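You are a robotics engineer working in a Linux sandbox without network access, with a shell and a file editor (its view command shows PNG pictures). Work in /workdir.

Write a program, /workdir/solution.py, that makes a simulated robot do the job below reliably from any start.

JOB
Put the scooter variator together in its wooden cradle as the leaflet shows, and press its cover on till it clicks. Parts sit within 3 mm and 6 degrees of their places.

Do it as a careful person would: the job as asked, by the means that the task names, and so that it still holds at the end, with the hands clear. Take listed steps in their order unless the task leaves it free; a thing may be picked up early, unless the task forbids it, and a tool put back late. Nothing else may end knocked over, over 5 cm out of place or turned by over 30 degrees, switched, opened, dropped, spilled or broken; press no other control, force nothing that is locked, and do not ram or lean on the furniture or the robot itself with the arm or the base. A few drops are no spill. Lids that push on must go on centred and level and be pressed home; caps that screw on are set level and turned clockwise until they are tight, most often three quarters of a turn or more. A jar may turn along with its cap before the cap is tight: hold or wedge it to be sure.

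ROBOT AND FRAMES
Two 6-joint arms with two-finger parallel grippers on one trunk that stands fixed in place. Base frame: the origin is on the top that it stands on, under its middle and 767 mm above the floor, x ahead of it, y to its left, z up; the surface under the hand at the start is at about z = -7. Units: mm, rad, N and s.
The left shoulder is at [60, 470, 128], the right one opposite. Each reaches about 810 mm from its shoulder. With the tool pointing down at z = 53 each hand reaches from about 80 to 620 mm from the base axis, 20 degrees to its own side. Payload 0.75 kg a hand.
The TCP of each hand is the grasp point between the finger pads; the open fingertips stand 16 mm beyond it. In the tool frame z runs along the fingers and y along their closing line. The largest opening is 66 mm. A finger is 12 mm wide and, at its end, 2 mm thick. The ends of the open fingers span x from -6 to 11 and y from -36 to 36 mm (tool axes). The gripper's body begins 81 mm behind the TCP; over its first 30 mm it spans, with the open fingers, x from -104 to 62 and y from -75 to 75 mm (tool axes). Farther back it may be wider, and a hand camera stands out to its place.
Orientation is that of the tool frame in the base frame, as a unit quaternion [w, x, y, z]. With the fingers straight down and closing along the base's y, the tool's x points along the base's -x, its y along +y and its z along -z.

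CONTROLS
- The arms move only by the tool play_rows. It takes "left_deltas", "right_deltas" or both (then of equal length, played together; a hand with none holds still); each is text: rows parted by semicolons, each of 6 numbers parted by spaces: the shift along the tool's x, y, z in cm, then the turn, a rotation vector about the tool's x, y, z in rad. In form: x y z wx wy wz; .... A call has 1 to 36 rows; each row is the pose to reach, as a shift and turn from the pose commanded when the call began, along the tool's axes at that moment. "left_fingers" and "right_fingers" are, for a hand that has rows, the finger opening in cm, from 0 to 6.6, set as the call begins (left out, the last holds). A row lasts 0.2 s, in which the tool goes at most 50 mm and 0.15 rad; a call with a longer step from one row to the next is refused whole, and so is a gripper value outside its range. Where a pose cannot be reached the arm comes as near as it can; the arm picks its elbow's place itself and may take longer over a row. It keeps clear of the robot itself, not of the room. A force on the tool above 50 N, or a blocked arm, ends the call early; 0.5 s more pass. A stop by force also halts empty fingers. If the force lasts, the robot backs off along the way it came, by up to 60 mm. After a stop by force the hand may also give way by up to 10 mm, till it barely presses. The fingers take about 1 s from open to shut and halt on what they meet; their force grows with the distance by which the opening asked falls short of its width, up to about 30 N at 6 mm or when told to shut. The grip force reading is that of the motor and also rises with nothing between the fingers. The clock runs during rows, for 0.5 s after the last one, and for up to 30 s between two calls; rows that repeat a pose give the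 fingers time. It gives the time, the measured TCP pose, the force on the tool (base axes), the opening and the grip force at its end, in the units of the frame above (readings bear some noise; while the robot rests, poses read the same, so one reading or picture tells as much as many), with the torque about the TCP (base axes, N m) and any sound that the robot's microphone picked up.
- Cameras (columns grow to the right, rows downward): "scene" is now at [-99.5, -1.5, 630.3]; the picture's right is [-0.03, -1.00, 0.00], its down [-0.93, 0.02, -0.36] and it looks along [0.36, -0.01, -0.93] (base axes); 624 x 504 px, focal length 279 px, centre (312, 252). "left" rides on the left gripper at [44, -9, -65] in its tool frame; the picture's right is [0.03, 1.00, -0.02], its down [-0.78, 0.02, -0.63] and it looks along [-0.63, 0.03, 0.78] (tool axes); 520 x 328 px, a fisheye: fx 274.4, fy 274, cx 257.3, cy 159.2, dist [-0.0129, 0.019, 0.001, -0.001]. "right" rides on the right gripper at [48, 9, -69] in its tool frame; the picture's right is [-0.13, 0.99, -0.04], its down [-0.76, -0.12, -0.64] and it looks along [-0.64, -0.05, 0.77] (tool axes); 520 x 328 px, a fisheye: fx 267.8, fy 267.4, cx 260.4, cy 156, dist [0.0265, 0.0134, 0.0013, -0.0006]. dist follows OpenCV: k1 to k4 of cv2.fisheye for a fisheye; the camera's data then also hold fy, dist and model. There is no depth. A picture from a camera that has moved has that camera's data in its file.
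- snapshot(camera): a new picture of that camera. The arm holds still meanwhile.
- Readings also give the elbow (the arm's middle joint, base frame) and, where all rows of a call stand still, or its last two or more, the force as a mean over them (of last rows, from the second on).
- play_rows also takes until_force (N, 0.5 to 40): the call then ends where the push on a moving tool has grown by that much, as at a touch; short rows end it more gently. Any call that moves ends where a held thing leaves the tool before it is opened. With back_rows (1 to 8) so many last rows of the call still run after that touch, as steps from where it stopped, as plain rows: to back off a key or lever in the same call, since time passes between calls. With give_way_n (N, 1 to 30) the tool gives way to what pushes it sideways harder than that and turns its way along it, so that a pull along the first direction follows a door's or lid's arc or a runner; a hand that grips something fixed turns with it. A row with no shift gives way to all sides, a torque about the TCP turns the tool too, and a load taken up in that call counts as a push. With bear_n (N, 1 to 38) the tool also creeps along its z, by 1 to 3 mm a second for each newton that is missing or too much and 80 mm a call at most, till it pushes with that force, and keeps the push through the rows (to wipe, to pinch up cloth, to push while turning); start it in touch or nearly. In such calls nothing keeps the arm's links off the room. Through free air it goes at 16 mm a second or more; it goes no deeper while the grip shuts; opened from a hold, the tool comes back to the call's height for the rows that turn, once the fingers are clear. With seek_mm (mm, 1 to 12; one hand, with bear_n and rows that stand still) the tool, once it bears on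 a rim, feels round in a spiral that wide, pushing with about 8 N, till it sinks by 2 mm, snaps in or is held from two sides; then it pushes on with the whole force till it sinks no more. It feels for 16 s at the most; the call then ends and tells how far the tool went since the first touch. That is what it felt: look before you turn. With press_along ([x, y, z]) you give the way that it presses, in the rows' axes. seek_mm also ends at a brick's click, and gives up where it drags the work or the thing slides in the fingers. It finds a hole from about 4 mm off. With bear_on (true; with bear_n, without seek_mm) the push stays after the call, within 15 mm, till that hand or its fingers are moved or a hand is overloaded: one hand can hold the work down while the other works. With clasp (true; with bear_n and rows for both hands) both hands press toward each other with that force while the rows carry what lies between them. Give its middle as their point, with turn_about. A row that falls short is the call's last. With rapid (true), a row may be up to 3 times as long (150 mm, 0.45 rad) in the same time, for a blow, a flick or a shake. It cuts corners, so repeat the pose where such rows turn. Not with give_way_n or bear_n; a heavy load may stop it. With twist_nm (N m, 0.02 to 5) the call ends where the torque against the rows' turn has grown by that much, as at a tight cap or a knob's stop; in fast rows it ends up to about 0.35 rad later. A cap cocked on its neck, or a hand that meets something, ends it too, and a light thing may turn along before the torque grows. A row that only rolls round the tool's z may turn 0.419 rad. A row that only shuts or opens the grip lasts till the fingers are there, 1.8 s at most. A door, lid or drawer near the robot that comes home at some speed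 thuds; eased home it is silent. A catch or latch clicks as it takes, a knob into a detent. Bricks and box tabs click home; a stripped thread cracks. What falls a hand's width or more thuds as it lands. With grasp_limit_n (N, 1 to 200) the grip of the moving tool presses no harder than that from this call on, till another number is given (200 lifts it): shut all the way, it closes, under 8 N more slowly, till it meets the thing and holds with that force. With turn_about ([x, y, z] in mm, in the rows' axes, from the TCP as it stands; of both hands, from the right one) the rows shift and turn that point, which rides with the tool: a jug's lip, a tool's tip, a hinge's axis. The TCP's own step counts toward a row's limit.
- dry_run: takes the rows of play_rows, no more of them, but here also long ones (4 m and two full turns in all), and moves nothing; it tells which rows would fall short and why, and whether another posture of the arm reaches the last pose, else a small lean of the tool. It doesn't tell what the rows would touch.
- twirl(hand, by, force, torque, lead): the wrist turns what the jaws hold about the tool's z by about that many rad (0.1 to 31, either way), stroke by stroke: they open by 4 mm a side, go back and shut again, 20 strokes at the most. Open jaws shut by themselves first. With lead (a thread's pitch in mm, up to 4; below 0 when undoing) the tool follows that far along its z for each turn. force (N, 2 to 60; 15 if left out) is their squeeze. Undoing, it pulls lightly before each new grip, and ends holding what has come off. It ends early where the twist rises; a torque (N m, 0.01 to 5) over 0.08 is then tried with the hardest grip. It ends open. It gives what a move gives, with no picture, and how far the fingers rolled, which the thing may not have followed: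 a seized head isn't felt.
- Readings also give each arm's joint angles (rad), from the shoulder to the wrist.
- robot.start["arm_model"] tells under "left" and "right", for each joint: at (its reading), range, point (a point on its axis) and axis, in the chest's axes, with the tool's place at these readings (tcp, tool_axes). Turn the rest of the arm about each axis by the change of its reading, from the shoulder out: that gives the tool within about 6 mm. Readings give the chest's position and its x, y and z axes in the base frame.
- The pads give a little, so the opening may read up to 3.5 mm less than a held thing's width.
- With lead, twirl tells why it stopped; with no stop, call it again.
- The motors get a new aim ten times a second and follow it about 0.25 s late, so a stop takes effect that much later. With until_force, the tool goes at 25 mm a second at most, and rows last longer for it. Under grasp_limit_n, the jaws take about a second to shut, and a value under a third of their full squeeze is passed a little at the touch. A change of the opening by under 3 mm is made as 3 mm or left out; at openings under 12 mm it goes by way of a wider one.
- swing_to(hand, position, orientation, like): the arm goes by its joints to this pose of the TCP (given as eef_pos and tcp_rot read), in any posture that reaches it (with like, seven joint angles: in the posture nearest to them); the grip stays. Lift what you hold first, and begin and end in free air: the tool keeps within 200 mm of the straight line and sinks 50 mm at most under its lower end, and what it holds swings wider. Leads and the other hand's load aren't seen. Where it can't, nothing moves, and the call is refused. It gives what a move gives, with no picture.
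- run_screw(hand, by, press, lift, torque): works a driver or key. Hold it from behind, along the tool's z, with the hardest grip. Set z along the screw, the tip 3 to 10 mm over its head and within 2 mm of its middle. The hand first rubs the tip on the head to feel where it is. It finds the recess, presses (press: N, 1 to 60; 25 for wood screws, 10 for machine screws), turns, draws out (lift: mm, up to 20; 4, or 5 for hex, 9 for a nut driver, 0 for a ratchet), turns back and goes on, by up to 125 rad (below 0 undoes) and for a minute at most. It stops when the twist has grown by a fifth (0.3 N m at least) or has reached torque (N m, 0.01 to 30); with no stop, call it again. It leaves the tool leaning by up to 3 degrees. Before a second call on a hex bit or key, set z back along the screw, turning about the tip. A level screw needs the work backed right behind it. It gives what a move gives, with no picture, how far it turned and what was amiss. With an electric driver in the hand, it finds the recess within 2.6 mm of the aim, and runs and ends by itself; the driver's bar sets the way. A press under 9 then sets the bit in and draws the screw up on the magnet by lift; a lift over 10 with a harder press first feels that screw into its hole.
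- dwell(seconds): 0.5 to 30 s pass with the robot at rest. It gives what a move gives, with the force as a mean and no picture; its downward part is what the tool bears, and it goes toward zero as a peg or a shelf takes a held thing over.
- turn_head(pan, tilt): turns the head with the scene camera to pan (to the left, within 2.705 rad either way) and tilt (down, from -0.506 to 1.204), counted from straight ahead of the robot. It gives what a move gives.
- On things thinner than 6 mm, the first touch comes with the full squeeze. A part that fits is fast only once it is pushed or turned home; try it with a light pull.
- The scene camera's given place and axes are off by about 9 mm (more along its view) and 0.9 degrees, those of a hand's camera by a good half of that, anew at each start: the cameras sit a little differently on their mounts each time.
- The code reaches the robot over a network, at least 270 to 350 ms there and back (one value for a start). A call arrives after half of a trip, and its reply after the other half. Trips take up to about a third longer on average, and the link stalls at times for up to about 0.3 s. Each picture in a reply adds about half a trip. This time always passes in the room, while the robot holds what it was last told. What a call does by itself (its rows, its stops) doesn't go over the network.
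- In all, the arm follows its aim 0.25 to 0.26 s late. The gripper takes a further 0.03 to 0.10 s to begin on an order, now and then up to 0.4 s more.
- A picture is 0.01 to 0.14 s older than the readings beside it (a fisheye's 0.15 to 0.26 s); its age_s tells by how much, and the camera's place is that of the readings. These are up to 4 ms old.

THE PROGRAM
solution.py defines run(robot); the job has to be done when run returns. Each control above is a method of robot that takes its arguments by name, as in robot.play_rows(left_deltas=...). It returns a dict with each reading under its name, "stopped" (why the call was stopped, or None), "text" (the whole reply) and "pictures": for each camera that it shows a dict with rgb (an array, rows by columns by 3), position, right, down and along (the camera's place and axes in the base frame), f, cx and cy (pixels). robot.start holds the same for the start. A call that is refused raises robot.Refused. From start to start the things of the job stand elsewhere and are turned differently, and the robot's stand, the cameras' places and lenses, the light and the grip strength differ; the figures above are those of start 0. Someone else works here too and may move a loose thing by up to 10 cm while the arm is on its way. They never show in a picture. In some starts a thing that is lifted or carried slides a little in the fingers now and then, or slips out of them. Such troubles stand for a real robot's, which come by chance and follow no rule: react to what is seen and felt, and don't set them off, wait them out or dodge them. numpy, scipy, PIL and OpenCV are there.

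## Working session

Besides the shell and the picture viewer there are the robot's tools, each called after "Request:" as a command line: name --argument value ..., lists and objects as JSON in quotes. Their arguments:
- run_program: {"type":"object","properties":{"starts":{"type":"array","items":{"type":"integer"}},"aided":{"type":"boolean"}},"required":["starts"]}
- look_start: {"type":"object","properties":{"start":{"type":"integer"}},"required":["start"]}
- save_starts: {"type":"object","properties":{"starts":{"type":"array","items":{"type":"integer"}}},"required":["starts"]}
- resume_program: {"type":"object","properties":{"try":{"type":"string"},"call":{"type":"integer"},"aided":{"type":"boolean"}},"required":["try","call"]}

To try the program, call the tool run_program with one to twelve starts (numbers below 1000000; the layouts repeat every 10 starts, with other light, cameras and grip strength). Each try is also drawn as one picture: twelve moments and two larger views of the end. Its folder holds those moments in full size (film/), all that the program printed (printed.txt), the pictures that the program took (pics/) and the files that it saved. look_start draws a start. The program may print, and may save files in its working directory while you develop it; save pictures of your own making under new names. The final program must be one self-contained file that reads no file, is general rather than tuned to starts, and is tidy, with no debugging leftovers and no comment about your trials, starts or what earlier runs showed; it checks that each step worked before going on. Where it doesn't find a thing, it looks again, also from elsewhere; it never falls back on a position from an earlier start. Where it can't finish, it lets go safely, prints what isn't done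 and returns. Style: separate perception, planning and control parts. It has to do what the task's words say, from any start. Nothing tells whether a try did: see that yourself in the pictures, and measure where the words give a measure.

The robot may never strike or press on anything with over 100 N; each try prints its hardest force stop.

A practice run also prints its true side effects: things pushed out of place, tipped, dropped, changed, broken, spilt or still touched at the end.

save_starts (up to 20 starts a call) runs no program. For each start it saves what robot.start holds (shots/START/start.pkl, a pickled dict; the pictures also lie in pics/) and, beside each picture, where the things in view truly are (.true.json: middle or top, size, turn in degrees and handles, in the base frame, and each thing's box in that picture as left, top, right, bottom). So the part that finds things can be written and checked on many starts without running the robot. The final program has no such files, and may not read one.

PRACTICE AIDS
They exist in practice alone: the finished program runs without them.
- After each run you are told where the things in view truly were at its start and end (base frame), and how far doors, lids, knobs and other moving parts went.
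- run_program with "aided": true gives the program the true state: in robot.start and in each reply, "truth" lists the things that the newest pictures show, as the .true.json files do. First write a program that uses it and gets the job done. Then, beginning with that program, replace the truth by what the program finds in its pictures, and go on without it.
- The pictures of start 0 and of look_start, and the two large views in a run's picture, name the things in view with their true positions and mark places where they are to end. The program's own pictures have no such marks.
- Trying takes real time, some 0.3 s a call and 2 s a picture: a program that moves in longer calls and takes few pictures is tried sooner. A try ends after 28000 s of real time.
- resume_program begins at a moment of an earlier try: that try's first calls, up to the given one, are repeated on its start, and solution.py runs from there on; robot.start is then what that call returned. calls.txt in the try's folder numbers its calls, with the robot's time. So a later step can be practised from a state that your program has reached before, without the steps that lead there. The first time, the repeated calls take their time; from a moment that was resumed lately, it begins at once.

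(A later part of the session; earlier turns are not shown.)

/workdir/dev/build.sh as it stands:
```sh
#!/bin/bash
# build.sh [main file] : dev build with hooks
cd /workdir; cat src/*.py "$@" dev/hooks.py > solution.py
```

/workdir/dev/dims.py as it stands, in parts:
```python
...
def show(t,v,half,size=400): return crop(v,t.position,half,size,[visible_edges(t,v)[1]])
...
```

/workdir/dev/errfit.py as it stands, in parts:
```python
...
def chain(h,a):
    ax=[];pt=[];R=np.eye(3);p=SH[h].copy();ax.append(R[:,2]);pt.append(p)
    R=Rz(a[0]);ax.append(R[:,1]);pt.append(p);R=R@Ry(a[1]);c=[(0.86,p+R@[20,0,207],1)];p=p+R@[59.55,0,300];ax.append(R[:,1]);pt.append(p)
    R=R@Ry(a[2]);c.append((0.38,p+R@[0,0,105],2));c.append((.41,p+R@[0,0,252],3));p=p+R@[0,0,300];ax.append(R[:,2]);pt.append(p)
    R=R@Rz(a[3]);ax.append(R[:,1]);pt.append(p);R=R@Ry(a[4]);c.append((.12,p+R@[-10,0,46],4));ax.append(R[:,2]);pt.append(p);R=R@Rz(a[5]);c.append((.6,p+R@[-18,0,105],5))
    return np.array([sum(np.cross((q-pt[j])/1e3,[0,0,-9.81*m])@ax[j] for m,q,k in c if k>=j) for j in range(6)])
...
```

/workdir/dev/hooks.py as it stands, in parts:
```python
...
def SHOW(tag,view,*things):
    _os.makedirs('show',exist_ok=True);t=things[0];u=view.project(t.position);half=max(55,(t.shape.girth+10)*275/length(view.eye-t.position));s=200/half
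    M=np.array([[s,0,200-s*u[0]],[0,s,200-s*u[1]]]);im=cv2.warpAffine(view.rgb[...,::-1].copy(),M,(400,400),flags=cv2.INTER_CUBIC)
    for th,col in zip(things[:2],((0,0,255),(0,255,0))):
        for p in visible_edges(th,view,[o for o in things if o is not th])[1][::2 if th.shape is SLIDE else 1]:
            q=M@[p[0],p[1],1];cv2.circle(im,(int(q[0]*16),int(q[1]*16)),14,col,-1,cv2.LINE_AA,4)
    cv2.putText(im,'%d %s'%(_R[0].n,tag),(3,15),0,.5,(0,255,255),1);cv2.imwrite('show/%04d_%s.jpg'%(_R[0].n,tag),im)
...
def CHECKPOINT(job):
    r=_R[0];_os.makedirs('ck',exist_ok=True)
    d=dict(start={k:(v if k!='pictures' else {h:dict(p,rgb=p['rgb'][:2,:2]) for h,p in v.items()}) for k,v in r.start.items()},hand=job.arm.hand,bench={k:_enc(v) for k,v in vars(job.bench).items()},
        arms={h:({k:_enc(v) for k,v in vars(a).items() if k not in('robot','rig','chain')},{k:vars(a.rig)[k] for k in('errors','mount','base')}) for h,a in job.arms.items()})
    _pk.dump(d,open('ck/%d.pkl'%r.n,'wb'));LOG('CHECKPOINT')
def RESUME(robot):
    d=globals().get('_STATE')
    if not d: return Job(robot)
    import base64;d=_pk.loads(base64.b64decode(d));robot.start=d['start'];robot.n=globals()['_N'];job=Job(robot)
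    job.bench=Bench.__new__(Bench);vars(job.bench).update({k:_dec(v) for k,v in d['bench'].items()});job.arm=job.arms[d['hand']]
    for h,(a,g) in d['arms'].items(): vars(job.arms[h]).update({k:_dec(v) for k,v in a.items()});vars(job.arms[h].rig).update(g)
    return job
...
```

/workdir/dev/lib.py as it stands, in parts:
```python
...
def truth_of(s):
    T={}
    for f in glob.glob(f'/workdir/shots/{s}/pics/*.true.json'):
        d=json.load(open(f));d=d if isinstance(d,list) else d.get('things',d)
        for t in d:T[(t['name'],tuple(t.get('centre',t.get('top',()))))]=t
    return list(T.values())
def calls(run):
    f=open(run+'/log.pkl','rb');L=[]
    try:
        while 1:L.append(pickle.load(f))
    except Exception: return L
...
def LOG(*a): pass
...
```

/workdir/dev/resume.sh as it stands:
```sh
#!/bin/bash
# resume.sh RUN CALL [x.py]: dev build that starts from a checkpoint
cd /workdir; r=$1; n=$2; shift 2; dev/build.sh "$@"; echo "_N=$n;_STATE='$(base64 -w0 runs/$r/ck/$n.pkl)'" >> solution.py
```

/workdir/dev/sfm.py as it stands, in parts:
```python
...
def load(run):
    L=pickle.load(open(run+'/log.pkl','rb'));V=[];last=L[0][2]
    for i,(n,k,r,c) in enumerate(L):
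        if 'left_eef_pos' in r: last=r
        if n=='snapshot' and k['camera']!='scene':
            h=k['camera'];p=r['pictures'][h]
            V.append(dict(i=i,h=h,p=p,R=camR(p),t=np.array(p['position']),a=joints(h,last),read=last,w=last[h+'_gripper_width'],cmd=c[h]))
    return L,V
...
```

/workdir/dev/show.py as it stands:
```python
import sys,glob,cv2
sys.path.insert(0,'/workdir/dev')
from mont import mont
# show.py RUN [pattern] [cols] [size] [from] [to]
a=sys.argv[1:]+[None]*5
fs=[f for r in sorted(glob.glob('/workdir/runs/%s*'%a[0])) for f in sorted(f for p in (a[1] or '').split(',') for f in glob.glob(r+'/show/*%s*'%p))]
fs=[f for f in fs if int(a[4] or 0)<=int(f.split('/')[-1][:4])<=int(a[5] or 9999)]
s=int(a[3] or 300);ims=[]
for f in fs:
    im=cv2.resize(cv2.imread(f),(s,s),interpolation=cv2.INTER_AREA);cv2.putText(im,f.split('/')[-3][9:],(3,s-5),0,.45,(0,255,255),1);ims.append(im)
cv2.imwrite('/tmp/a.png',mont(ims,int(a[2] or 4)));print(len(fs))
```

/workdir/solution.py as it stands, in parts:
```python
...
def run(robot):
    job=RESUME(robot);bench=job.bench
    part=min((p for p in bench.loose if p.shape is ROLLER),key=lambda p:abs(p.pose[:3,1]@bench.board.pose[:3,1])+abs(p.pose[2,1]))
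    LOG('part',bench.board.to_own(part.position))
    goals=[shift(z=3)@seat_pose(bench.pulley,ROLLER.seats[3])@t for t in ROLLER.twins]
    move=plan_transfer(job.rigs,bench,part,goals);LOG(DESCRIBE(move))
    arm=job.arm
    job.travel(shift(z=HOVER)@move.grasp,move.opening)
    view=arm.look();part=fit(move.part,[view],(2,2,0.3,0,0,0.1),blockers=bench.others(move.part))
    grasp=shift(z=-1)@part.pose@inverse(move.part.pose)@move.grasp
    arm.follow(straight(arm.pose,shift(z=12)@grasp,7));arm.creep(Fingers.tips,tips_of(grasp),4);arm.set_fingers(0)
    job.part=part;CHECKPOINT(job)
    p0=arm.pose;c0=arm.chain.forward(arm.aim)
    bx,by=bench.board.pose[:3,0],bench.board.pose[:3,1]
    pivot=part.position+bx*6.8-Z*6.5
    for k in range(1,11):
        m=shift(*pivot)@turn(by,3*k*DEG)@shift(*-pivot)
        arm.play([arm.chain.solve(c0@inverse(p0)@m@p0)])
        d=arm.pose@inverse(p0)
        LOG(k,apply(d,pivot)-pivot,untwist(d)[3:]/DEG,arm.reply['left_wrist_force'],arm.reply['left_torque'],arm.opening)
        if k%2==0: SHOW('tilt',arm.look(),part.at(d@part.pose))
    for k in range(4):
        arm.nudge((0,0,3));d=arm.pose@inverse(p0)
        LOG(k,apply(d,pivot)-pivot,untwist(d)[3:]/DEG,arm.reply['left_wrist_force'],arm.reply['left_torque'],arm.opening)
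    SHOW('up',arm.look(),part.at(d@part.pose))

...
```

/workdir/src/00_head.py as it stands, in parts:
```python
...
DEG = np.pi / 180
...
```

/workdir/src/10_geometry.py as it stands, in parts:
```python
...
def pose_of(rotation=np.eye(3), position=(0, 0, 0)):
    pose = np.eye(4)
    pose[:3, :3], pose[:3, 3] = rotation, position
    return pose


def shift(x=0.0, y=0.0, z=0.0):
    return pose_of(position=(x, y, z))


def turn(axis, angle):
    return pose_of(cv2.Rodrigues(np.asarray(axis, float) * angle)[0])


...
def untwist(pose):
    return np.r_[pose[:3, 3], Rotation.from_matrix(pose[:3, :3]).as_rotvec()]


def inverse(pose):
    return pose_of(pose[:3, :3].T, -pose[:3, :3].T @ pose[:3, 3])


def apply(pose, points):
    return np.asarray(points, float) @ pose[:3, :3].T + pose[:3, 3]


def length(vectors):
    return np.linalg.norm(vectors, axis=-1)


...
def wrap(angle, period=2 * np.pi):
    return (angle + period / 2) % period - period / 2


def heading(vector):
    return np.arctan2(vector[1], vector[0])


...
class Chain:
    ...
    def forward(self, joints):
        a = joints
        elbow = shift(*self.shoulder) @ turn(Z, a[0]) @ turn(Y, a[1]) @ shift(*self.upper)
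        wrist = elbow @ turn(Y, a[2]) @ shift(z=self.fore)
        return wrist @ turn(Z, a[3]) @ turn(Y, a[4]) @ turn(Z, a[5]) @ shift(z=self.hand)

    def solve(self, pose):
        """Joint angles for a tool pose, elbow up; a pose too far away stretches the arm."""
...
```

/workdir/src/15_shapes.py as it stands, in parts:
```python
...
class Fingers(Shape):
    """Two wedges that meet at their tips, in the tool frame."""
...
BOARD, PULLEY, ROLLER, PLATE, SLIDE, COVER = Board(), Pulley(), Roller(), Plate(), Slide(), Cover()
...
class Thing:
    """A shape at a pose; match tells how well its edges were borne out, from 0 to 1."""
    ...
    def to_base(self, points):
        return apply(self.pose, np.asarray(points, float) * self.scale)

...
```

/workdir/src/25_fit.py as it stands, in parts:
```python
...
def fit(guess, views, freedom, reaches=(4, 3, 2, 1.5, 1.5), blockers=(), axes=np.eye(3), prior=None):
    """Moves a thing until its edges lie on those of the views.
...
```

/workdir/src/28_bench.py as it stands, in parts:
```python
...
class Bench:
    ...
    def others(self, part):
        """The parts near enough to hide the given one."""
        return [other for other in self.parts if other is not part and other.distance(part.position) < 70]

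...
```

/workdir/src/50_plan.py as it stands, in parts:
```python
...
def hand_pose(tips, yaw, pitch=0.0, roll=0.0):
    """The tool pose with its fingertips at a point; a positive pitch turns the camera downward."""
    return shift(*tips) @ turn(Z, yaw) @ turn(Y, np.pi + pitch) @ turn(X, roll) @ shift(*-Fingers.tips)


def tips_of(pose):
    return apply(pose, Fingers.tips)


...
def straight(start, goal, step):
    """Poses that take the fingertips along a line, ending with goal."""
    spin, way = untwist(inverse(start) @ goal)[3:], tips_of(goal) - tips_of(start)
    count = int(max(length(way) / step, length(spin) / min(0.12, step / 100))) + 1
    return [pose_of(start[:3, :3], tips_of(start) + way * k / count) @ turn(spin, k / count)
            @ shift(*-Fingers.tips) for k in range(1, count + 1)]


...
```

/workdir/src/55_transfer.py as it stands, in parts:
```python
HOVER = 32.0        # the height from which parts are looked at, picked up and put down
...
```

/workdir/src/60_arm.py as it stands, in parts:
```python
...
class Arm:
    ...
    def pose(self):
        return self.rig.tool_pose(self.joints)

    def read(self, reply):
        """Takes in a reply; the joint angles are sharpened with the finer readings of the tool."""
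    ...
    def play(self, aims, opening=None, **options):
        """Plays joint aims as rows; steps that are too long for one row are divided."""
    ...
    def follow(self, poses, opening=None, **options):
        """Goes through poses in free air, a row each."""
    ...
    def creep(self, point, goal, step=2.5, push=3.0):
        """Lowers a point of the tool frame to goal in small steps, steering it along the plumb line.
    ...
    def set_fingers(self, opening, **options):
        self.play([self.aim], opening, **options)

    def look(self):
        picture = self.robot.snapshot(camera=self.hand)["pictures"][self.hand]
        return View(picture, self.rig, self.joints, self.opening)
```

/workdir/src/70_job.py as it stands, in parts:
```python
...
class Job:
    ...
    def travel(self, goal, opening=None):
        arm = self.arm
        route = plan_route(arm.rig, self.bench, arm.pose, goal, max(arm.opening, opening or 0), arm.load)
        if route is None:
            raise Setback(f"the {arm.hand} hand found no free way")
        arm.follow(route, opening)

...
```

View /tmp/a.png

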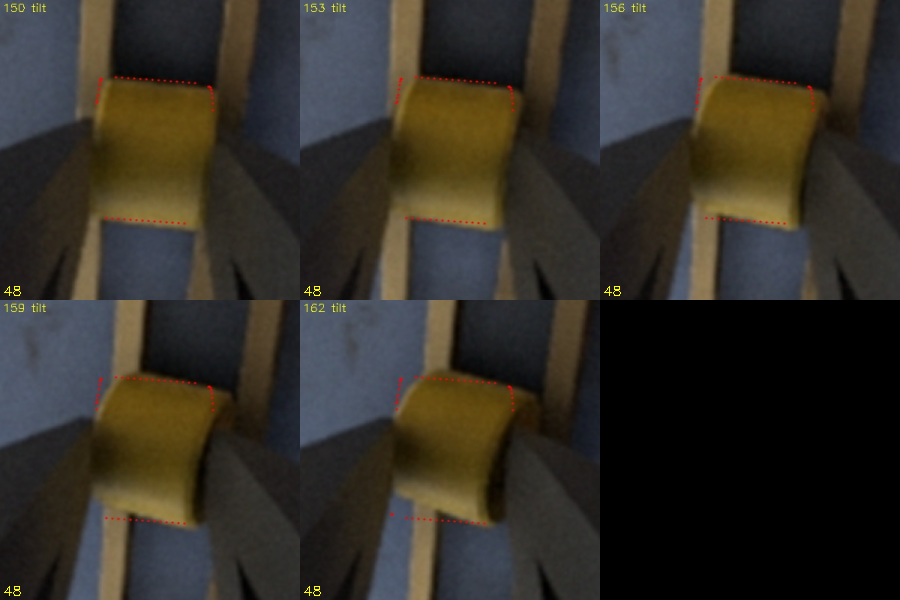

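```bash
cd /workdir && export OMP_NUM_THREADS=1 OPENBLAS_NUM_THREADS=1 && cat > /tmp/a.py <<'E'
exec(open('/workdir/dev/lib.py').read())
for s in sorted(map(int,os.listdir('shots')),key=lambda s:(s%10,s)):
    T=truth_of(s);B=[t for t in T if 'board' in t['name']]
    if not B: print(s,'no board');continue
    B=B[0];F=shift(*B['centre'])@turn(Z,wrap((B['yaw']+90)*DEG,np.pi))
    print(s,B['size'],' '.join('%s(%.0f,%.0f,%.0f y%.0f t%s)'%(t['name'][0],*apply(inverse(F),t['centre']),wrap(t['yaw']-B['yaw'],180),t.get('tilt')) for t in T if 'roller' in t['name']),[t['size'] for t in T if 'roller' in t['name']][:1])
E
python /tmp/a.py
cat > dev/x4.py <<'E'
def run(robot):
    job=RESUME(robot);bench=job.bench
    part=min((p for p in bench.loose if p.shape is ROLLER),key=lambda p:abs(p.pose[:3,1]@bench.board.pose[:3,1])+abs(p.pose[2,1]))
    arm=job.arm
    bx,by=bench.board.pose[:3,0],bench.board.pose[:3,1]
    def T():
        v=arm.look();SHOW('t',v,part)
        return [(t['name'][:6],t['centre']) for t in robot.truth if 'board' in t['name'] or length(np.subtract(t.get('centre',0),part.position))<25]
    about=lambda p,a:shift(*p)@turn(bx,a*DEG)@shift(*-p)
    g0=hand_pose(part.position-2.5*Z,heading(bx),0)
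    job.travel(shift(z=HOVER)@g0,26)
    view=arm.look();new=fit(part,[view],(2,2,0.3,0,0,0.1),blockers=bench.others(part));bench.loose.remove(part);part=new
    g0=hand_pose(part.position-3*Z,heading(bx),0)
    grasp=about(part.position,15)@g0
    LOG(T())
    arm.follow(straight(arm.pose,shift(z=16)@grasp,7),30);arm.creep(Fingers.tips,tips_of(grasp)+Z*2,4);arm.set_fingers(21);arm.creep(Fingers.tips,tips_of(grasp),4);arm.set_fingers(0)
    CHECKPOINT(job)
    p0=arm.pose;c0=arm.chain.forward(arm.aim)
    for k in range(1,11):
        m=shift(*(by*7.5*4*k*DEG))@about(part.position,-4*k)
        arm.play([arm.chain.solve(c0@inverse(p0)@m@p0)])
        d=arm.pose@inverse(p0)
        LOG(k,apply(d,part.position)-part.position,untwist(d)[3:]/DEG,arm.reply['left_wrist_force'],arm.reply['left_torque'],arm.opening)
        if k%2==0: LOG(T())
    arm.set_fingers(24);LOG(T())
E
dev/resume.sh 013_start48 139 dev/x4.py
```

```text
0 [534.0, 219.0, 25.0] y(-58,209,8 y-90 t90) y(-57,144,8 y-90 t90) y(-57,114,8 y-90 t90) y(-18,204,8 y87 t90) y(71,251,8 y64 t90) y(0,114,8 y-90 t90) [[17.0, 17.0, 13.0]]
10 [534.0, 219.0, 25.0] y(-58,209,8 y-90 t90) y(-57,144,8 y-90 t90) y(-57,114,8 y-90 t90) y(-18,204,8 y87 t90) y(71,251,8 y64 t90) y(0,114,8 y-90 t90) [[17.0, 17.0, 13.0]]
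1 [531.0, 218.0, 25.0] y(-37,197,8 y-73 t90) y(-57,161,8 y-90 t90) y(-38,102,8 y76 t90) y(0,209,8 y-87 t90) y(-85,251,8 y74 t90) y(20,102,8 y76 t90) [[17.0, 17.0, 13.0]]
11 [531.0, 218.0, 25.0] y(-37,197,8 y-73 t90) y(-57,161,8 y-90 t90) y(-38,102,8 y76 t90) y(0,209,8 y-87 t90) y(-85,251,8 y74 t90) y(20,102,8 y76 t90) [[17.0, 17.0, 13.0]]
2 [538.0, 221.0, 25.0] y(-58,115,8 y-85 t90) y(-93,3,8 y0 t90) y(45,-114,8 y25 t90) y(-28,206,8 y76 t90) y(-29,154,8 y81 t90) y(21,103,8 y13 t90) [[17.0, 17.0, 13.0]]
12 [538.0, 221.0, 25.0] y(-58,115,8 y-85 t90) y(-93,3,8 y0 t90) y(46,-114,8 y25 t90) y(-28,206,8 y76 t90) y(-29,154,8 y81 t90) y(21,103,8 y13 t90) [[17.0, 17.0, 13.0]]
3 [559.0, 230.0, 26.0] y(-84,223,8 y-74 t90) y(-78,171,8 y82 t90) y(-41,120,8 y84 t90) y(0,220,8 y86 t90) y(-0,169,8 y86 t90) y(19,119,8 y-77 t90) [[18.0, 18.0, 14.0]]
13 [559.0, 230.0, 26.0] y(-84,223,8 y-74 t90) y(-78,171,8 y82 t90) y(-41,120,8 y84 t90) y(0,220,8 y86 t90) y(-0,169,8 y86 t90) y(19,119,8 y-77 t90) [[18.0, 18.0, 14.0]]
4 [545.0, 224.0, 25.0] y(-1,166,8 y0 t90) y(-39,158,8 y-84 t90) y(-59,117,8 y-90 t90) y(-1,204,8 y-89 t91) y(93,135,8 y-40 t90) y(-1,117,8 y-87 t90) [[18.0, 18.0, 14.0]]
14 [545.0, 224.0, 25.0] y(-1,166,8 y0 t90) y(-39,158,8 y-84 t90) y(-59,117,8 y-90 t90) y(-1,204,8 y-89 t91) y(93,135,8 y-40 t90) y(-1,117,8 y-87 t90) [[18.0, 18.0, 14.0]]
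5 [549.0, 225.0, 25.0] y(-88,64,8 y-18 t90) y(-59,166,8 y-90 t90) y(-59,117,8 y-90 t90) y(0,117,8 y0 t90) y(-59,215,8 y88 t90) y(-90,-6,8 y-14 t90) [[18.0, 18.0, 14.0]]
15 [549.0, 225.0, 25.0] y(-88,64,8 y-18 t90) y(-59,166,8 y-90 t90) y(-59,117,8 y-90 t90) y(0,117,8 y0 t90) y(-59,215,8 y88 t90) y(-90,-6,8 y-14 t90) [[18.0, 18.0, 14.0]]
6 no board
16 no board
7 [542.0, 223.0, 25.0] y(-58,165,7 y-1 t90) y(96,242,7 y16 t90) y(-58,116,7 y88 t90) y(-93,248,7 y49 t90) y(0,165,7 y1 t90) y(0,116,7 y87 t90) [[17.0, 17.0, 14.0]]
17 [542.0, 223.0, 25.0] y(-58,165,7 y-1 t90) y(96,242,7 y16 t90) y(-58,116,7 y88 t90) y(-93,248,7 y49 t90) y(0,165,7 y1 t90) y(0,116,7 y87 t90) [[17.0, 17.0, 14.0]]
8 [539.0, 221.0, 25.0] y(-86,212,8 y-54 t90) y(-56,164,8 y0 t90) y(-57,117,8 y-90 t90) y(-21,225,8 y75 t90) y(-19,162,8 y78 t90) y(1,116,8 y-86 t90) [[17.0, 17.0, 13.0]]
18 [539.0, 221.0, 25.0] y(-86,212,8 y-54 t90) y(-56,164,8 y0 t90) y(-57,117,8 y-90 t90) y(-21,225,8 y75 t90) y(-19,162,8 y78 t90) y(1,116,8 y-86 t90) [[17.0, 17.0, 13.0]]
9 [549.0, 225.0, 25.0] y(-58,216,8 y87 t90) y(-58,166,8 y88 t90) y(48,-129,8 y-48 t90) y(0,216,8 y-90 t90) y(0,167,8 y87 t90) y(-21,109,8 y-20 t90) [[18.0, 18.0, 14.0]]
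19 [549.0, 225.0, 25.0] y(-58,216,8 y87 t90) y(-58,166,8 y88 t90) y(48,-129,8 y-48 t90) y(0,216,8 y-90 t90) y(0,167,8 y87 t90) y(-21,109,8 y-20 t90) [[18.0, 18.0, 14.0]]
```

Request:
resume_program --try "013_start48" --call 139 --aided true

```text
start 48: the program ran to its end; ended at 284 s after 29 calls; force stops 0; side effects: the hand isn't clear of va roller1; picture: runs/017_start48/film.png
truly, at the start (base frame, mm): yellow roller middle [149.0, 246.0, 14.0], turned -137.0 degrees; yellow roller middle [184.0, 202.0, 14.0], turned -83.0 degrees; yellow roller middle [189.0, 155.0, 14.0], turned -173.0 degrees; yellow roller middle [212.0, 267.0, 14.0], turned 172.0 degrees; yellow roller middle [221.0, 204.0, 14.0], turned 175.0 degrees; yellow roller middle [247.0, 161.0, 14.0], turned 11.0 degrees; ramp plate middle [225.0, -71.0, 21.0], turned -99.0 degrees; slide piece middle [178.0, 271.0, 12.0], turned 179.0 degrees; slide piece middle [256.0, 334.0, 1.0], turned -105.0 degrees; slide piece middle [349.0, 41.0, 12.0], turned 105.0 degrees; variator cover middle [342.0, -157.0, 20.0], turned 9.0 degrees; rag middle [283.0, -389.0, 12.0], its own corners [[277.0, -379.0, 3.0], [311.0, -401.0, -6.0], [440.0, -356.0, -5.0], [211.0, -316.0, -1.0]], 45% lying open; drive plate middle [647.0, -282.0, 12.0], turned -69.0 degrees; variator leaflet middle [487.0, 53.0, 117.0], turned -84.0 degrees
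truly, at the end (base frame, mm): yellow roller middle [239.0, 32.0, 28.0], turned -145.0 degrees; yellow roller middle [183.0, 205.0, 14.0], turned -83.0 degrees; yellow roller middle [189.0, 154.0, 14.0], turned -173.0 degrees; yellow roller middle [257.0, 71.0, 28.0], turned 96.0 degrees; yellow roller middle [236.0, 57.0, 28.0], turned -24.0 degrees; yellow roller middle [247.0, 161.0, 14.0], turned 10.0 degrees; ramp plate middle [225.0, -71.0, 21.0], turned -99.0 degrees; slide piece middle [178.0, 271.0, 12.0], turned 179.0 degrees; slide piece middle [349.0, 41.0, 12.0], turned 105.0 degrees; variator cover middle [342.0, -157.0, 20.0], turned 9.0 degrees; variator pulley middle [259.0, 47.0, 27.0], turned -84.0 degrees; blue parts board middle [260.0, 46.0, 6.0], turned -83.0 degrees; rag middle [283.0, -389.0, 12.0], its own corners [[277.0, -379.0, 3.0], [311.0, -401.0, -6.0], [440.0, -356.0, -5.0], [211.0, -316.0, -1.0]], 45% lying open; variator leaflet middle [487.0, 53.0, 117.0], turned -84.0 degrees; drive plate middle [647.0, -282.0, 12.0], turned -69.0 degrees
```

```bash
cd /workdir && grep -v creep runs/017_start48/log.txt | cut -c1-300; python dev/show.py 017 "" 4
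```

```text
[142 256] [('yellow', [184.0, 202.0, 14.0]), ('blue p', [260.0, 46.0, 6.0])]
[151 268] CHECKPOINT
[152 269] 1 [-0.24  0.59 -0.21] [-3.22 -0.61 -0.06] [0.5, -3.7, 9.8] [0.41, 0.19, 0.01] 16.1
[153 270] 2 [-0.18  0.98 -0.07] [-7.44 -0.91 -0.1 ] [0.3, -2.2, 9.3] [0.37, -0.03, 0.0] 16.1
[154 270] [('yellow', [184.0, 203.0, 14.0]), ('blue p', [260.0, 46.0, 6.0])]
[155 272] 3 [-0.24  1.54 -0.02] [-11.35  -1.63  -0.13] [0.8, -2.2, 10.5] [0.33, 0.18, -0.02] 16.1
[156 273] 4 [-0.48  1.88 -0.21] [-15.31  -1.86  -0.16] [1.0, -1.2, 9.0] [0.37, 0.02, -0.13] 16.1
[157 273] [('yellow', [183.0, 204.0, 14.0]), ('blue p', [260.0, 46.0, 6.0])]
[158 274] 5 [-0.27  2.28 -0.49] [-19.41  -2.03  -0.18] [0.0, -1.1, 9.4] [0.39, 0.07, -0.04] 16.1
[159 275] 6 [-0.33  2.24 -0.73] [-23.69  -2.83  -0.01] [1.5, -3.7, 6.5] [0.29, 0.19, -0.06] 16.1
[160 275] [('yellow', [183.0, 204.0, 14.0]), ('blue p', [260.0, 46.0, 6.0])]
[161 277] 7 [-0.32  2.28 -0.93] [-27.66  -2.99  -0.16] [2.7, -4.6, 3.7] [0.24, 0.17, -0.06] 16.1
[162 278] 8 [-0.17  2.52 -1.18] [-31.74  -3.62  -0.12] [4.5, -6.6, 0.8] [0.24, 0.12, -0.04] 16.1
[163 278] [('yellow', [183.0, 205.0, 14.0]), ('blue p', [260.0, 46.0, 6.0])]
[164 279] 9 [-0.36  3.16 -1.25] [-35.7   -3.86  -0.17] [5.0, -6.8, 1.7] [0.16, 0.21, -0.22] 16.1
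[165 280] 10 [-0.39  3.36 -1.25] [-39.7   -4.12  -0.3 ] [3.5, -6.9, 0.1] [0.18, 0.19, -0.15] 16.1
[166 280] [('yellow', [183.0, 205.0, 14.0]), ('blue p', [260.0, 46.0, 6.0])]
[168 283] [('yellow', [183.0, 205.0, 14.0]), ('blue p', [260.0, 46.0, 6.0])]
[168 283] end; cpu 0
7
```

View /tmp/a.png

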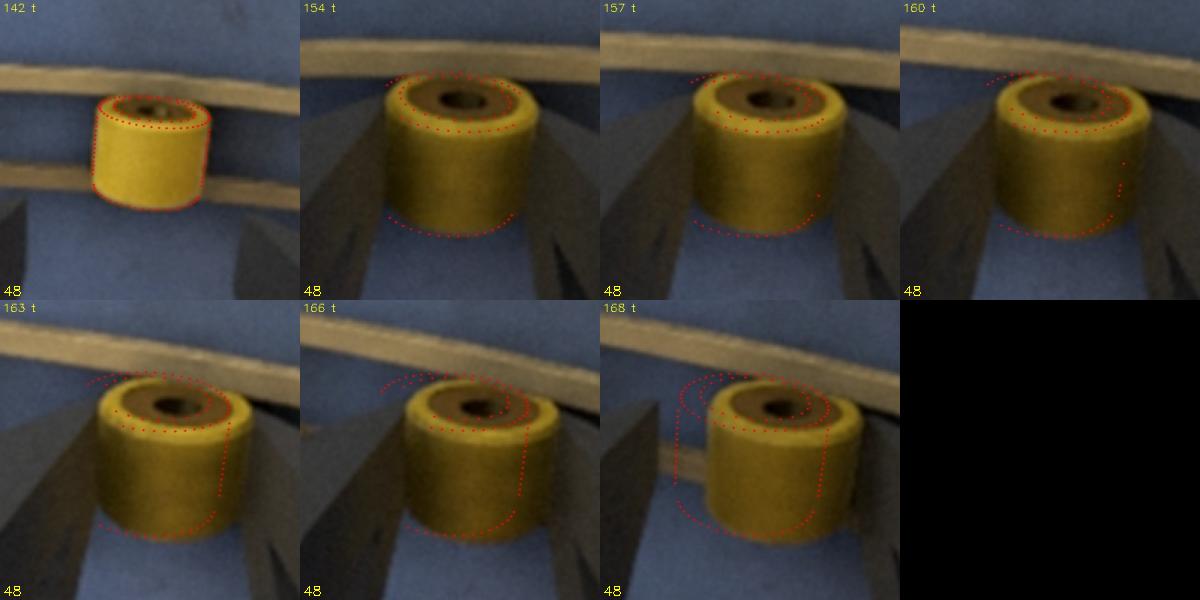

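```bash
cd /workdir && cat > dev/x4.py <<'E'
def run(robot):
    job=RESUME(robot);bench=job.bench
    arm=job.arm
    bx,by=bench.board.pose[:3,0],bench.board.pose[:3,1]
    part=Thing(ROLLER,pose_of(np.c_[-by,bx,Z],bench.board.to_base((-57.3,162.3,9.7))),bench.pulley.scale)
    def T():
        v=arm.look();SHOW('t',v,part)
        return [(t['name'][:6],t['centre']) for t in robot.truth if 'board' in t['name'] or length(np.subtract(t.get('centre',0),part.position))<55]
    about=lambda p,a:shift(*p)@turn(bx,a*DEG)@shift(*-p)
    p0=arm.pose;c0=arm.chain.forward(arm.aim)
    def go(angles,z):
        arm.play([arm.chain.solve(c0@inverse(p0)@shift(*(by*6*a*DEG+z*Z))@about(part.position,-a)@p0) for a in angles])
        d=arm.pose@inverse(p0)
        LOG(angles[-1],z,apply(d,part.position)-part.position,untwist(d)[3:]/DEG,arm.reply['left_wrist_force'],arm.reply['left_torque'],arm.opening,T())
    z=0
    while arm.reply['left_wrist_force'][2]>-12 and z<14:
        z+=2;go([0],z)
    for k in range(6):
        z+=1
        A=list(range(4,33,4)) if k%2==0 else list(range(28,-1,-4))
        go(A[:4],z);go(A[4:],z)
    go([0],z+8)
E
dev/resume.sh 017_start48 151 dev/x4.py
```

```text
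(no output)
```

```bash
cd /workdir && head -3 runs/017_start48/calls.txt; tail -22 runs/017_start48/calls.txt | head -8
```

```text
1 1.0 s swing_to
2 2.1 s swing_to
3 4.4 s play_rows
147 263.4 s play_rows
148 264.4 s play_rows
149 265.6 s play_rows
150 266.7 s play_rows
151 267.9 s play_rows
152 269.0 s play_rows
153 270.1 s play_rows
154 270.4 s snapshot
```

Request:
resume_program --try "017_start48" --call 151 --aided true

```text
start 48: the program ran to its end; ended at 305 s after 38 calls; force stops 0; side effects: va roller1 is still touched; picture: runs/018_start48/film.png
truly, at the start (base frame, mm): yellow roller middle [149.0, 246.0, 14.0], turned -137.0 degrees; yellow roller middle [184.0, 202.0, 14.0], turned -83.0 degrees; yellow roller middle [189.0, 155.0, 14.0], turned -173.0 degrees; yellow roller middle [212.0, 267.0, 14.0], turned 172.0 degrees; yellow roller middle [221.0, 204.0, 14.0], turned 175.0 degrees; yellow roller middle [247.0, 161.0, 14.0], turned 11.0 degrees; ramp plate middle [225.0, -71.0, 21.0], turned -99.0 degrees; slide piece middle [178.0, 271.0, 12.0], turned 179.0 degrees; slide piece middle [256.0, 334.0, 1.0], turned -105.0 degrees; slide piece middle [349.0, 41.0, 12.0], turned 105.0 degrees; variator cover middle [342.0, -157.0, 20.0], turned 9.0 degrees; rag middle [283.0, -389.0, 12.0], its own corners [[277.0, -379.0, 3.0], [311.0, -401.0, -6.0], [440.0, -356.0, -5.0], [211.0, -316.0, -1.0]], 45% lying open; drive plate middle [647.0, -282.0, 12.0], turned -69.0 degrees; variator leaflet middle [487.0, 53.0, 117.0], turned -84.0 degrees
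truly, at the end (base frame, mm): yellow roller middle [235.0, 38.0, 28.0], turned -147.0 degrees; yellow roller middle [183.0, 209.0, 31.0], turned -80.0 degrees; yellow roller middle [186.0, 160.0, 14.0], turned -173.0 degrees; yellow roller middle [254.0, 78.0, 28.0], turned 97.0 degrees; yellow roller middle [233.0, 63.0, 28.0], turned -24.0 degrees; ramp plate middle [222.0, -65.0, 21.0], turned -99.0 degrees; slide piece middle [175.0, 276.0, 12.0], turned 179.0 degrees; slide piece middle [346.0, 47.0, 12.0], turned 105.0 degrees; variator cover middle [339.0, -151.0, 20.0], turned 9.0 degrees; variator pulley middle [256.0, 53.0, 27.0], turned -84.0 degrees; blue parts board middle [257.0, 53.0, 6.0], turned -83.0 degrees; rag middle [283.0, -389.0, 12.0], its own corners [[277.0, -379.0, 3.0], [311.0, -401.0, -6.0], [440.0, -356.0, -5.0], [211.0, -316.0, -1.0]], 45% lying open; variator leaflet middle [487.0, 53.0, 117.0], turned -84.0 degrees; drive plate middle [647.0, -282.0, 12.0], turned -69.0 degrees
```

```bash
cd /workdir && grep -v creep runs/018_start48/log.txt | cut -c1-250; python dev/show.py 018 "" 6 220
```

```text
[153 269] 0 2 [0.09 0.04 0.26] [-0.01 -0.01  0.01] [0.2, -2.0, 3.5] [-0.07, -0.05, -0.01] 16.1 [('yellow', [184.0, 202.0, 14.0]), ('yellow', [189.0, 155.0, 14.0]), ('blue p', [260.0, 46.0, 6.0])]
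[155 271] 0 4 [0.09 0.04 0.26] [-0.01 -0.01  0.01] [-0.4, -2.5, -0.6] [-0.14, -0.1, -0.03] 16.1 [('yellow', [184.0, 202.0, 14.0]), ('yellow', [189.0, 155.0, 14.0]), ('blue p', [260.0, 46.0, 6.0])]
[157 272] 0 6 [0.09 0.04 0.26] [-0.01 -0.01  0.01] [2.0, -4.6, -3.5] [-0.22, -0.11, 0.02] 16.1 [('yellow', [184.0, 202.0, 14.0]), ('yellow', [189.0, 155.0, 14.0]), ('blue p', [260.0, 46.0, 6.0])]
[159 274] 0 8 [-0.5   0.75  0.2 ] [ 0.22  0.1  -0.05] [2.3, -4.9, -10.4] [-0.23, -0.21, -0.04] 16.1 [('yellow', [183.0, 203.0, 14.0]), ('yellow', [189.0, 155.0, 14.0]), ('blue p', [260.0, 47.0, 6.0])]
[161 275] 0 10 [-0.69  2.39  0.58] [ 0.65  0.23 -0.09] [0.9, -2.8, -11.5] [-0.21, -0.23, -0.02] 16.1 [('yellow', [183.0, 204.0, 14.0]), ('yellow', [189.0, 157.0, 14.0]), ('blue p', [259.0, 49.0, 6.0])]
[163 277] 0 12 [-1.1   3.89  1.03] [ 1.02  0.46 -0.05] [1.8, -4.5, -12.4] [-0.26, -0.25, -0.04] 16.1 [('yellow', [183.0, 206.0, 15.0]), ('yellow', [188.0, 158.0, 15.0]), ('blue p', [259.0, 50.0, 7.0])]
[165 279] 16 13 [-1.46  5.74  3.55] [-13.93  -1.15   0.02] [4.2, -9.7, -10.2] [0.28, 0.0, -0.03] 16.1 [('yellow', [182.0, 208.0, 17.0]), ('yellow', [188.0, 158.0, 16.0]), ('blue p', [259.0, 50.0, 8.0])]
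[167 281] 32 13 [-2.8   7.89  3.41] [-30.    -2.82   0.04] [4.9, -8.4, -11.4] [0.31, -0.07, -0.02] 16.1 [('yellow', [181.0, 209.0, 17.0]), ('yellow', [187.0, 158.0, 17.0]), ('blue p', [258.0, 50.0, 8.0])]
[169 283] 16 14 [-3.21  8.51  7.38] [-15.45  -1.3    0.34] [-3.8, 5.7, -7.1] [-0.27, 0.02, 0.06] 16.1 [('yellow', [181.0, 210.0, 20.0]), ('yellow', [187.0, 160.0, 19.0]), ('blue p', [257.0, 52.0, 10.0])]
[171 286] 0 14 [-1.7   6.86  7.59] [0.54 0.39 0.22] [-2.7, 7.1, -7.5] [-0.29, 0.04, 0.02] 16.1 [('yellow', [182.0, 209.0, 20.0]), ('yellow', [188.0, 161.0, 19.0]), ('blue p', [258.0, 53.0, 10.0])]
[173 288] 16 15 [-2.18  8.14  4.54] [-13.71  -1.1    0.15] [2.9, -6.6, -11.7] [0.26, -0.05, -0.01] 16.1 [('yellow', [182.0, 210.0, 17.0]), ('yellow', [187.0, 160.0, 16.0]), ('blue p', [258.0, 52.0, 8.0])]
[175 290] 32 15 [-3.65  9.82  3.95] [-29.7   -2.45   0.1 ] [3.7, -6.4, -11.2] [0.24, -0.1, 0.01] 16.1 [('yellow', [180.0, 211.0, 17.0]), ('yellow', [186.0, 159.0, 15.0]), ('blue p', [257.0, 51.0, 7.0])]
[177 292] 16 16 [-2.56  8.42 10.29] [-15.52  -1.39   0.04] [-2.0, 3.0, -7.5] [-0.25, 0.03, 0.01] 16.1 [('yellow', [182.0, 210.0, 23.0]), ('yellow', [187.0, 160.0, 21.0]), ('blue p', [258.0, 52.0, 11.0])]
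[179 294] 0 16 [-1.46  6.03 10.26] [0.71 0.55 0.16] [-2.6, 7.6, -6.7] [-0.12, 0.04, 0.01] 16.1 [('yellow', [182.0, 208.0, 23.0]), ('yellow', [188.0, 160.0, 21.0]), ('blue p', [258.0, 52.0, 11.0])]
[181 296] 16 17 [-1.69  7.43  6.72] [-13.89  -1.08  -0.02] [3.3, -6.6, -10.9] [0.13, 0.03, -0.05] 16.1 [('yellow', [182.0, 209.0, 19.0]), ('yellow', [188.0, 160.0, 17.0]), ('blue p', [258.0, 51.0, 8.0])]
[183 298] 32 17 [-3.25  9.34  6.29] [-29.89  -2.44   0.02] [4.3, -6.3, -10.5] [0.18, -0.01, -0.1] 16.1 [('yellow', [180.0, 211.0, 19.0]), ('yellow', [187.0, 159.0, 16.0]), ('blue p', [257.0, 51.0, 8.0])]
[185 301] 16 18 [-1.59  6.91 14.5 ] [-15.75  -1.5    0.23] [-2.2, 5.7, -1.2] [-0.2, -0.04, 0.02] 16.1 [('yellow', [182.0, 209.0, 28.0]), ('yellow', [186.0, 160.0, 14.0]), ('blue p', [257.0, 53.0, 6.0])]
[187 303] 0 18 [-0.39  5.36 14.56] [0.2  0.25 0.28] [-1.2, 6.1, -0.2] [-0.16, -0.03, 0.0] 16.1 [('yellow', [183.0, 208.0, 28.0]), ('yellow', [186.0, 160.0, 14.0]), ('blue p', [257.0, 53.0, 6.0])]
[189 304] 0 26 [-0.89  6.86 17.91] [1.18 0.57 0.38] [-0.1, 0.1, -4.5] [-0.17, -0.04, 0.03] 16.1 [('yellow', [183.0, 209.0, 31.0]), ('yellow', [186.0, 160.0, 14.0]), ('blue p', [257.0, 53.0, 6.0])]
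[189 304] end; cpu 0
19
```

```bash
cd /workdir && export OMP_NUM_THREADS=1 OPENBLAS_NUM_THREADS=1
cat > /tmp/a.py <<'E'
exec(open('/workdir/dev/lib.py').read())
def pr(s,T):
    B=[t for t in T if 'board' in t['name']]
    if not B: print(s,'no board');return
    B=B[0];F=shift(*B['centre'])@turn(Z,wrap((B['yaw']+90)*DEG,np.pi))
    print(s,' '.join('%s(%.0f,%.0f,%.0f y%.0f t%s)'%(t['name'][0],*apply(inverse(F),t['centre']),wrap(t['yaw']-B['yaw'],360),t.get('tilt')) for t in T if 'slide' in t['name'] or (s%10==6 and 'roller' in t['name']) or (s<10 and ('ramp' in t['name'] or 'cover' in t['name']))))
for s in range(10): pr(s,truth_of(s))
for r in ('011_start26','011_start23','012_start33','012_start53'):
    L=calls('runs/'+r);T={}
    for c in L:
        for t in (c[2].get('truth') or []) if isinstance(c[2],dict) else []: T[(t['name'],tuple(np.round(np.array(t.get('centre',(0,)))/8)))]=t
    pr(int(r[-2:]),list(T.values()))
E
python /tmp/a.py
```

```text
0 r(-49,-129,15 y149 t0) s(-128,34,-5 y4 t90) s(24,151,6 y79 t0) s(-131,63,-6 y119 t90) v(36,-203,14 y8 t0)
1 r(-45,-103,14 y34 t0) s(-125,-47,-6 y135 t90) s(-98,125,6 y27 t0) s(21,153,6 y112 t0) v(41,-173,13 y-117 t0)
2 r(-40,-102,14 y-55 t0) s(-59,162,6 y-94 t0) s(-84,217,6 y33 t0) s(-121,166,-5 y113 t0) v(26,-198,13 y158 t0)
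3 r(-53,-115,15 y95 t0) s(-152,277,-6 y145 t180) s(-73,294,-6 y-81 t0) s(134,298,-7 y4 t90) v(64,-196,14 y179 t0)
4 r(-49,-110,15 y144 t0) s(-150,198,-5 y167 t90) s(-59,214,7 y-179 t0) s(-99,159,7 y-102 t0) v(61,-183,14 y19 t0)
5 r(-46,-149,15 y167 t0) s(-0,166,6 y-162 t0) s(90,202,6 y-140 t0) s(-1,206,6 y-11 t0) v(59,-212,14 y9 t0)
6 no board
7 r(-45,-129,14 y-15 t0) s(118,291,-6 y37 t0) s(-21,224,6 y-115 t0) s(-59,213,6 y-90 t0) v(49,-208,13 y6 t0)
8 r(-49,-112,15 y-17 t0) s(-54,233,6 y-98 t0) s(31,286,-5 y-22 t0) s(88,-16,6 y-172 t0) v(57,-211,14 y92 t0)
9 r(-38,-115,15 y18 t0) s(42,90,7 y47 t0) s(-134,70,-5 y-15 t0) s(-58,124,7 y4 t0) v(38,-219,14 y90 t0)
26 y(-104,188,8 y-55 t90) y(-39,162,8 y77 t90) y(-58,116,8 y0 t90) y(-1,200,8 y-100 t88) y(20,157,8 y-84 t90) y(-31,248,8 y17 t90) s(0,116,6 y-101 t0) s(-58,213,6 y-102 t0) s(75,-96,6 y62 t0)
23 s(-142,280,-7 y83 t90) s(-73,294,-6 y-81 t0) s(132,292,-7 y-16 t90)
33 s(-132,280,-7 y59 t90) s(-73,294,-6 y-81 t0) s(134,293,-7 y28 t90)
53 s(-144,279,-6 y133 t180) s(-73,294,-6 y-81 t0) s(131,293,-7 y-16 t90)
```

```bash
cd /workdir && ls runs/018_start48/film; python -c "
import cv2
im=cv2.imread('runs/018_start48/film.png');print(im.shape)
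import json
print(json.load(open('shots/8/pics/000_scene.true.json')))" | cut -c1-3000
```

```text
00_253s.png
01_253s.png
02_267s.png
03_267s.png
04_267s.png
05_281s.png
06_281s.png
07_296s.png
08_296s.png
09_296s.png
10_305s.png
11_305s.png
(1000, 1280, 3)
{'time_s': 0.0, 'things': [{'name': 'yellow roller', 'centre': [149.0, 246.0, 14.0], 'size': [17.0, 17.0, 13.0], 'yaw': -137.0, 'tilt': 90, 'foot_top_z': [4.0, 24.0], 'box': [196, 315, 206, 325]}, {'name': 'yellow roller', 'centre': [184.0, 202.0, 14.0], 'size': [17.0, 17.0, 13.0], 'yaw': -83.0, 'tilt': 90, 'foot_top_z': [4.0, 24.0], 'box': [221, 301, 230, 310]}, {'name': 'yellow roller', 'centre': [189.0, 155.0, 14.0], 'size': [17.0, 17.0, 13.0], 'yaw': -173.0, 'tilt': 90, 'foot_top_z': [4.0, 24.0], 'box': [244, 300, 252, 309]}, {'name': 'yellow roller', 'centre': [212.0, 267.0, 14.0], 'size': [17.0, 17.0, 13.0], 'yaw': 172.0, 'tilt': 90, 'foot_top_z': [4.0, 24.0], 'box': [194, 287, 203, 296]}, {'name': 'yellow roller', 'centre': [221.0, 204.0, 14.0], 'size': [17.0, 17.0, 13.0], 'yaw': 175.0, 'tilt': 90, 'foot_top_z': [4.0, 24.0], 'box': [224, 285, 233, 294]}, {'name': 'yellow roller', 'centre': [247.0, 161.0, 14.0], 'size': [17.0, 17.0, 13.0], 'yaw': 11.0, 'tilt': 90, 'foot_top_z': [4.0, 24.0], 'box': [246, 276, 254, 285]}, {'name': 'ramp plate', 'centre': [225.0, -71.0, 21.0], 'size': [89.0, 89.0, 12.0], 'yaw': -100.0, 'tilt': 0, 'foot_top_z': [15.0, 26.0], 'box': [335, 277, 377, 315]}, {'name': 'slide piece', 'centre': [178.0, 271.0, 12.0], 'size': [12.0, 14.0, 14.0], 'yaw': 179.0, 'tilt': 0, 'foot_top_z': [5.0, 20.0], 'box': [188, 302, 197, 311]}, {'name': 'slide piece', 'centre': [256.0, 334.0, 1.0], 'size': [12.0, 14.0, 14.0], 'yaw': -105.0, 'tilt': 0, 'foot_top_z': [-6.0, 8.0], 'box': [171, 270, 181, 279]},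 {'name': 'slide piece', 'centre': [349.0, 41.0, 12.0], 'size': [12.0, 14.0, 14.0], 'yaw': 105.0, 'tilt': 0, 'foot_top_z': [5.0, 20.0], 'box': [305, 241, 311, 249]}, {'name': 'variator cover', 'centre': [342.0, -157.0, 20.0], 'size': [101.0, 101.0, 29.0], 'yaw': 9.0, 'tilt': 0, 'foot_top_z': [5.0, 34.0], 'box': [370, 233, 414, 273]}, {'name': 'variator pulley', 'centre': [260.0, 46.0, 27.0], 'size': [104.0, 104.0, 39.0], 'yaw': -83.0, 'tilt': 0, 'foot_top_z': [7.0, 46.0], 'box': [279, 254, 326, 299]}, {'name': 'blue parts board', 'centre': [260.0, 46.0, 6.0], 'size': [539.0, 221.0, 25.0], 'yaw': -83.0, 'tilt': 0, 'foot_top_z': [-6.0, 19.0], 'box': [172, 235, 434, 336]}, {'name': 'variator leaflet', 'centre': [487.0, 53.0, 117.0], 'size': [389.0, 178.0, 246.0], 'yaw': -84.0, 'tilt': 0, 'foot_top_z': [-6.0, 239.0], 'box': [212, 108, 397, 235]}, {'name': 'rag', 'centre': [283.0, -389.0, 12.0], 'corners': [[440.0, -356.0, -5.0], [239.0, -264.0, 2.0], [196.0, -426.0, 5.0], [363.0, -489.0, 6.0]], 'top_z': 42.0, 'own_corners': [[277.0, -379.0, 3.0], [311.0, -401.0, -6.0], [440.0, -356.0, -5.0], [211.0, -316.0, -1.0]], 'lies_open': 0.45, 'box': [443, 226, 549, 326]}]}
```

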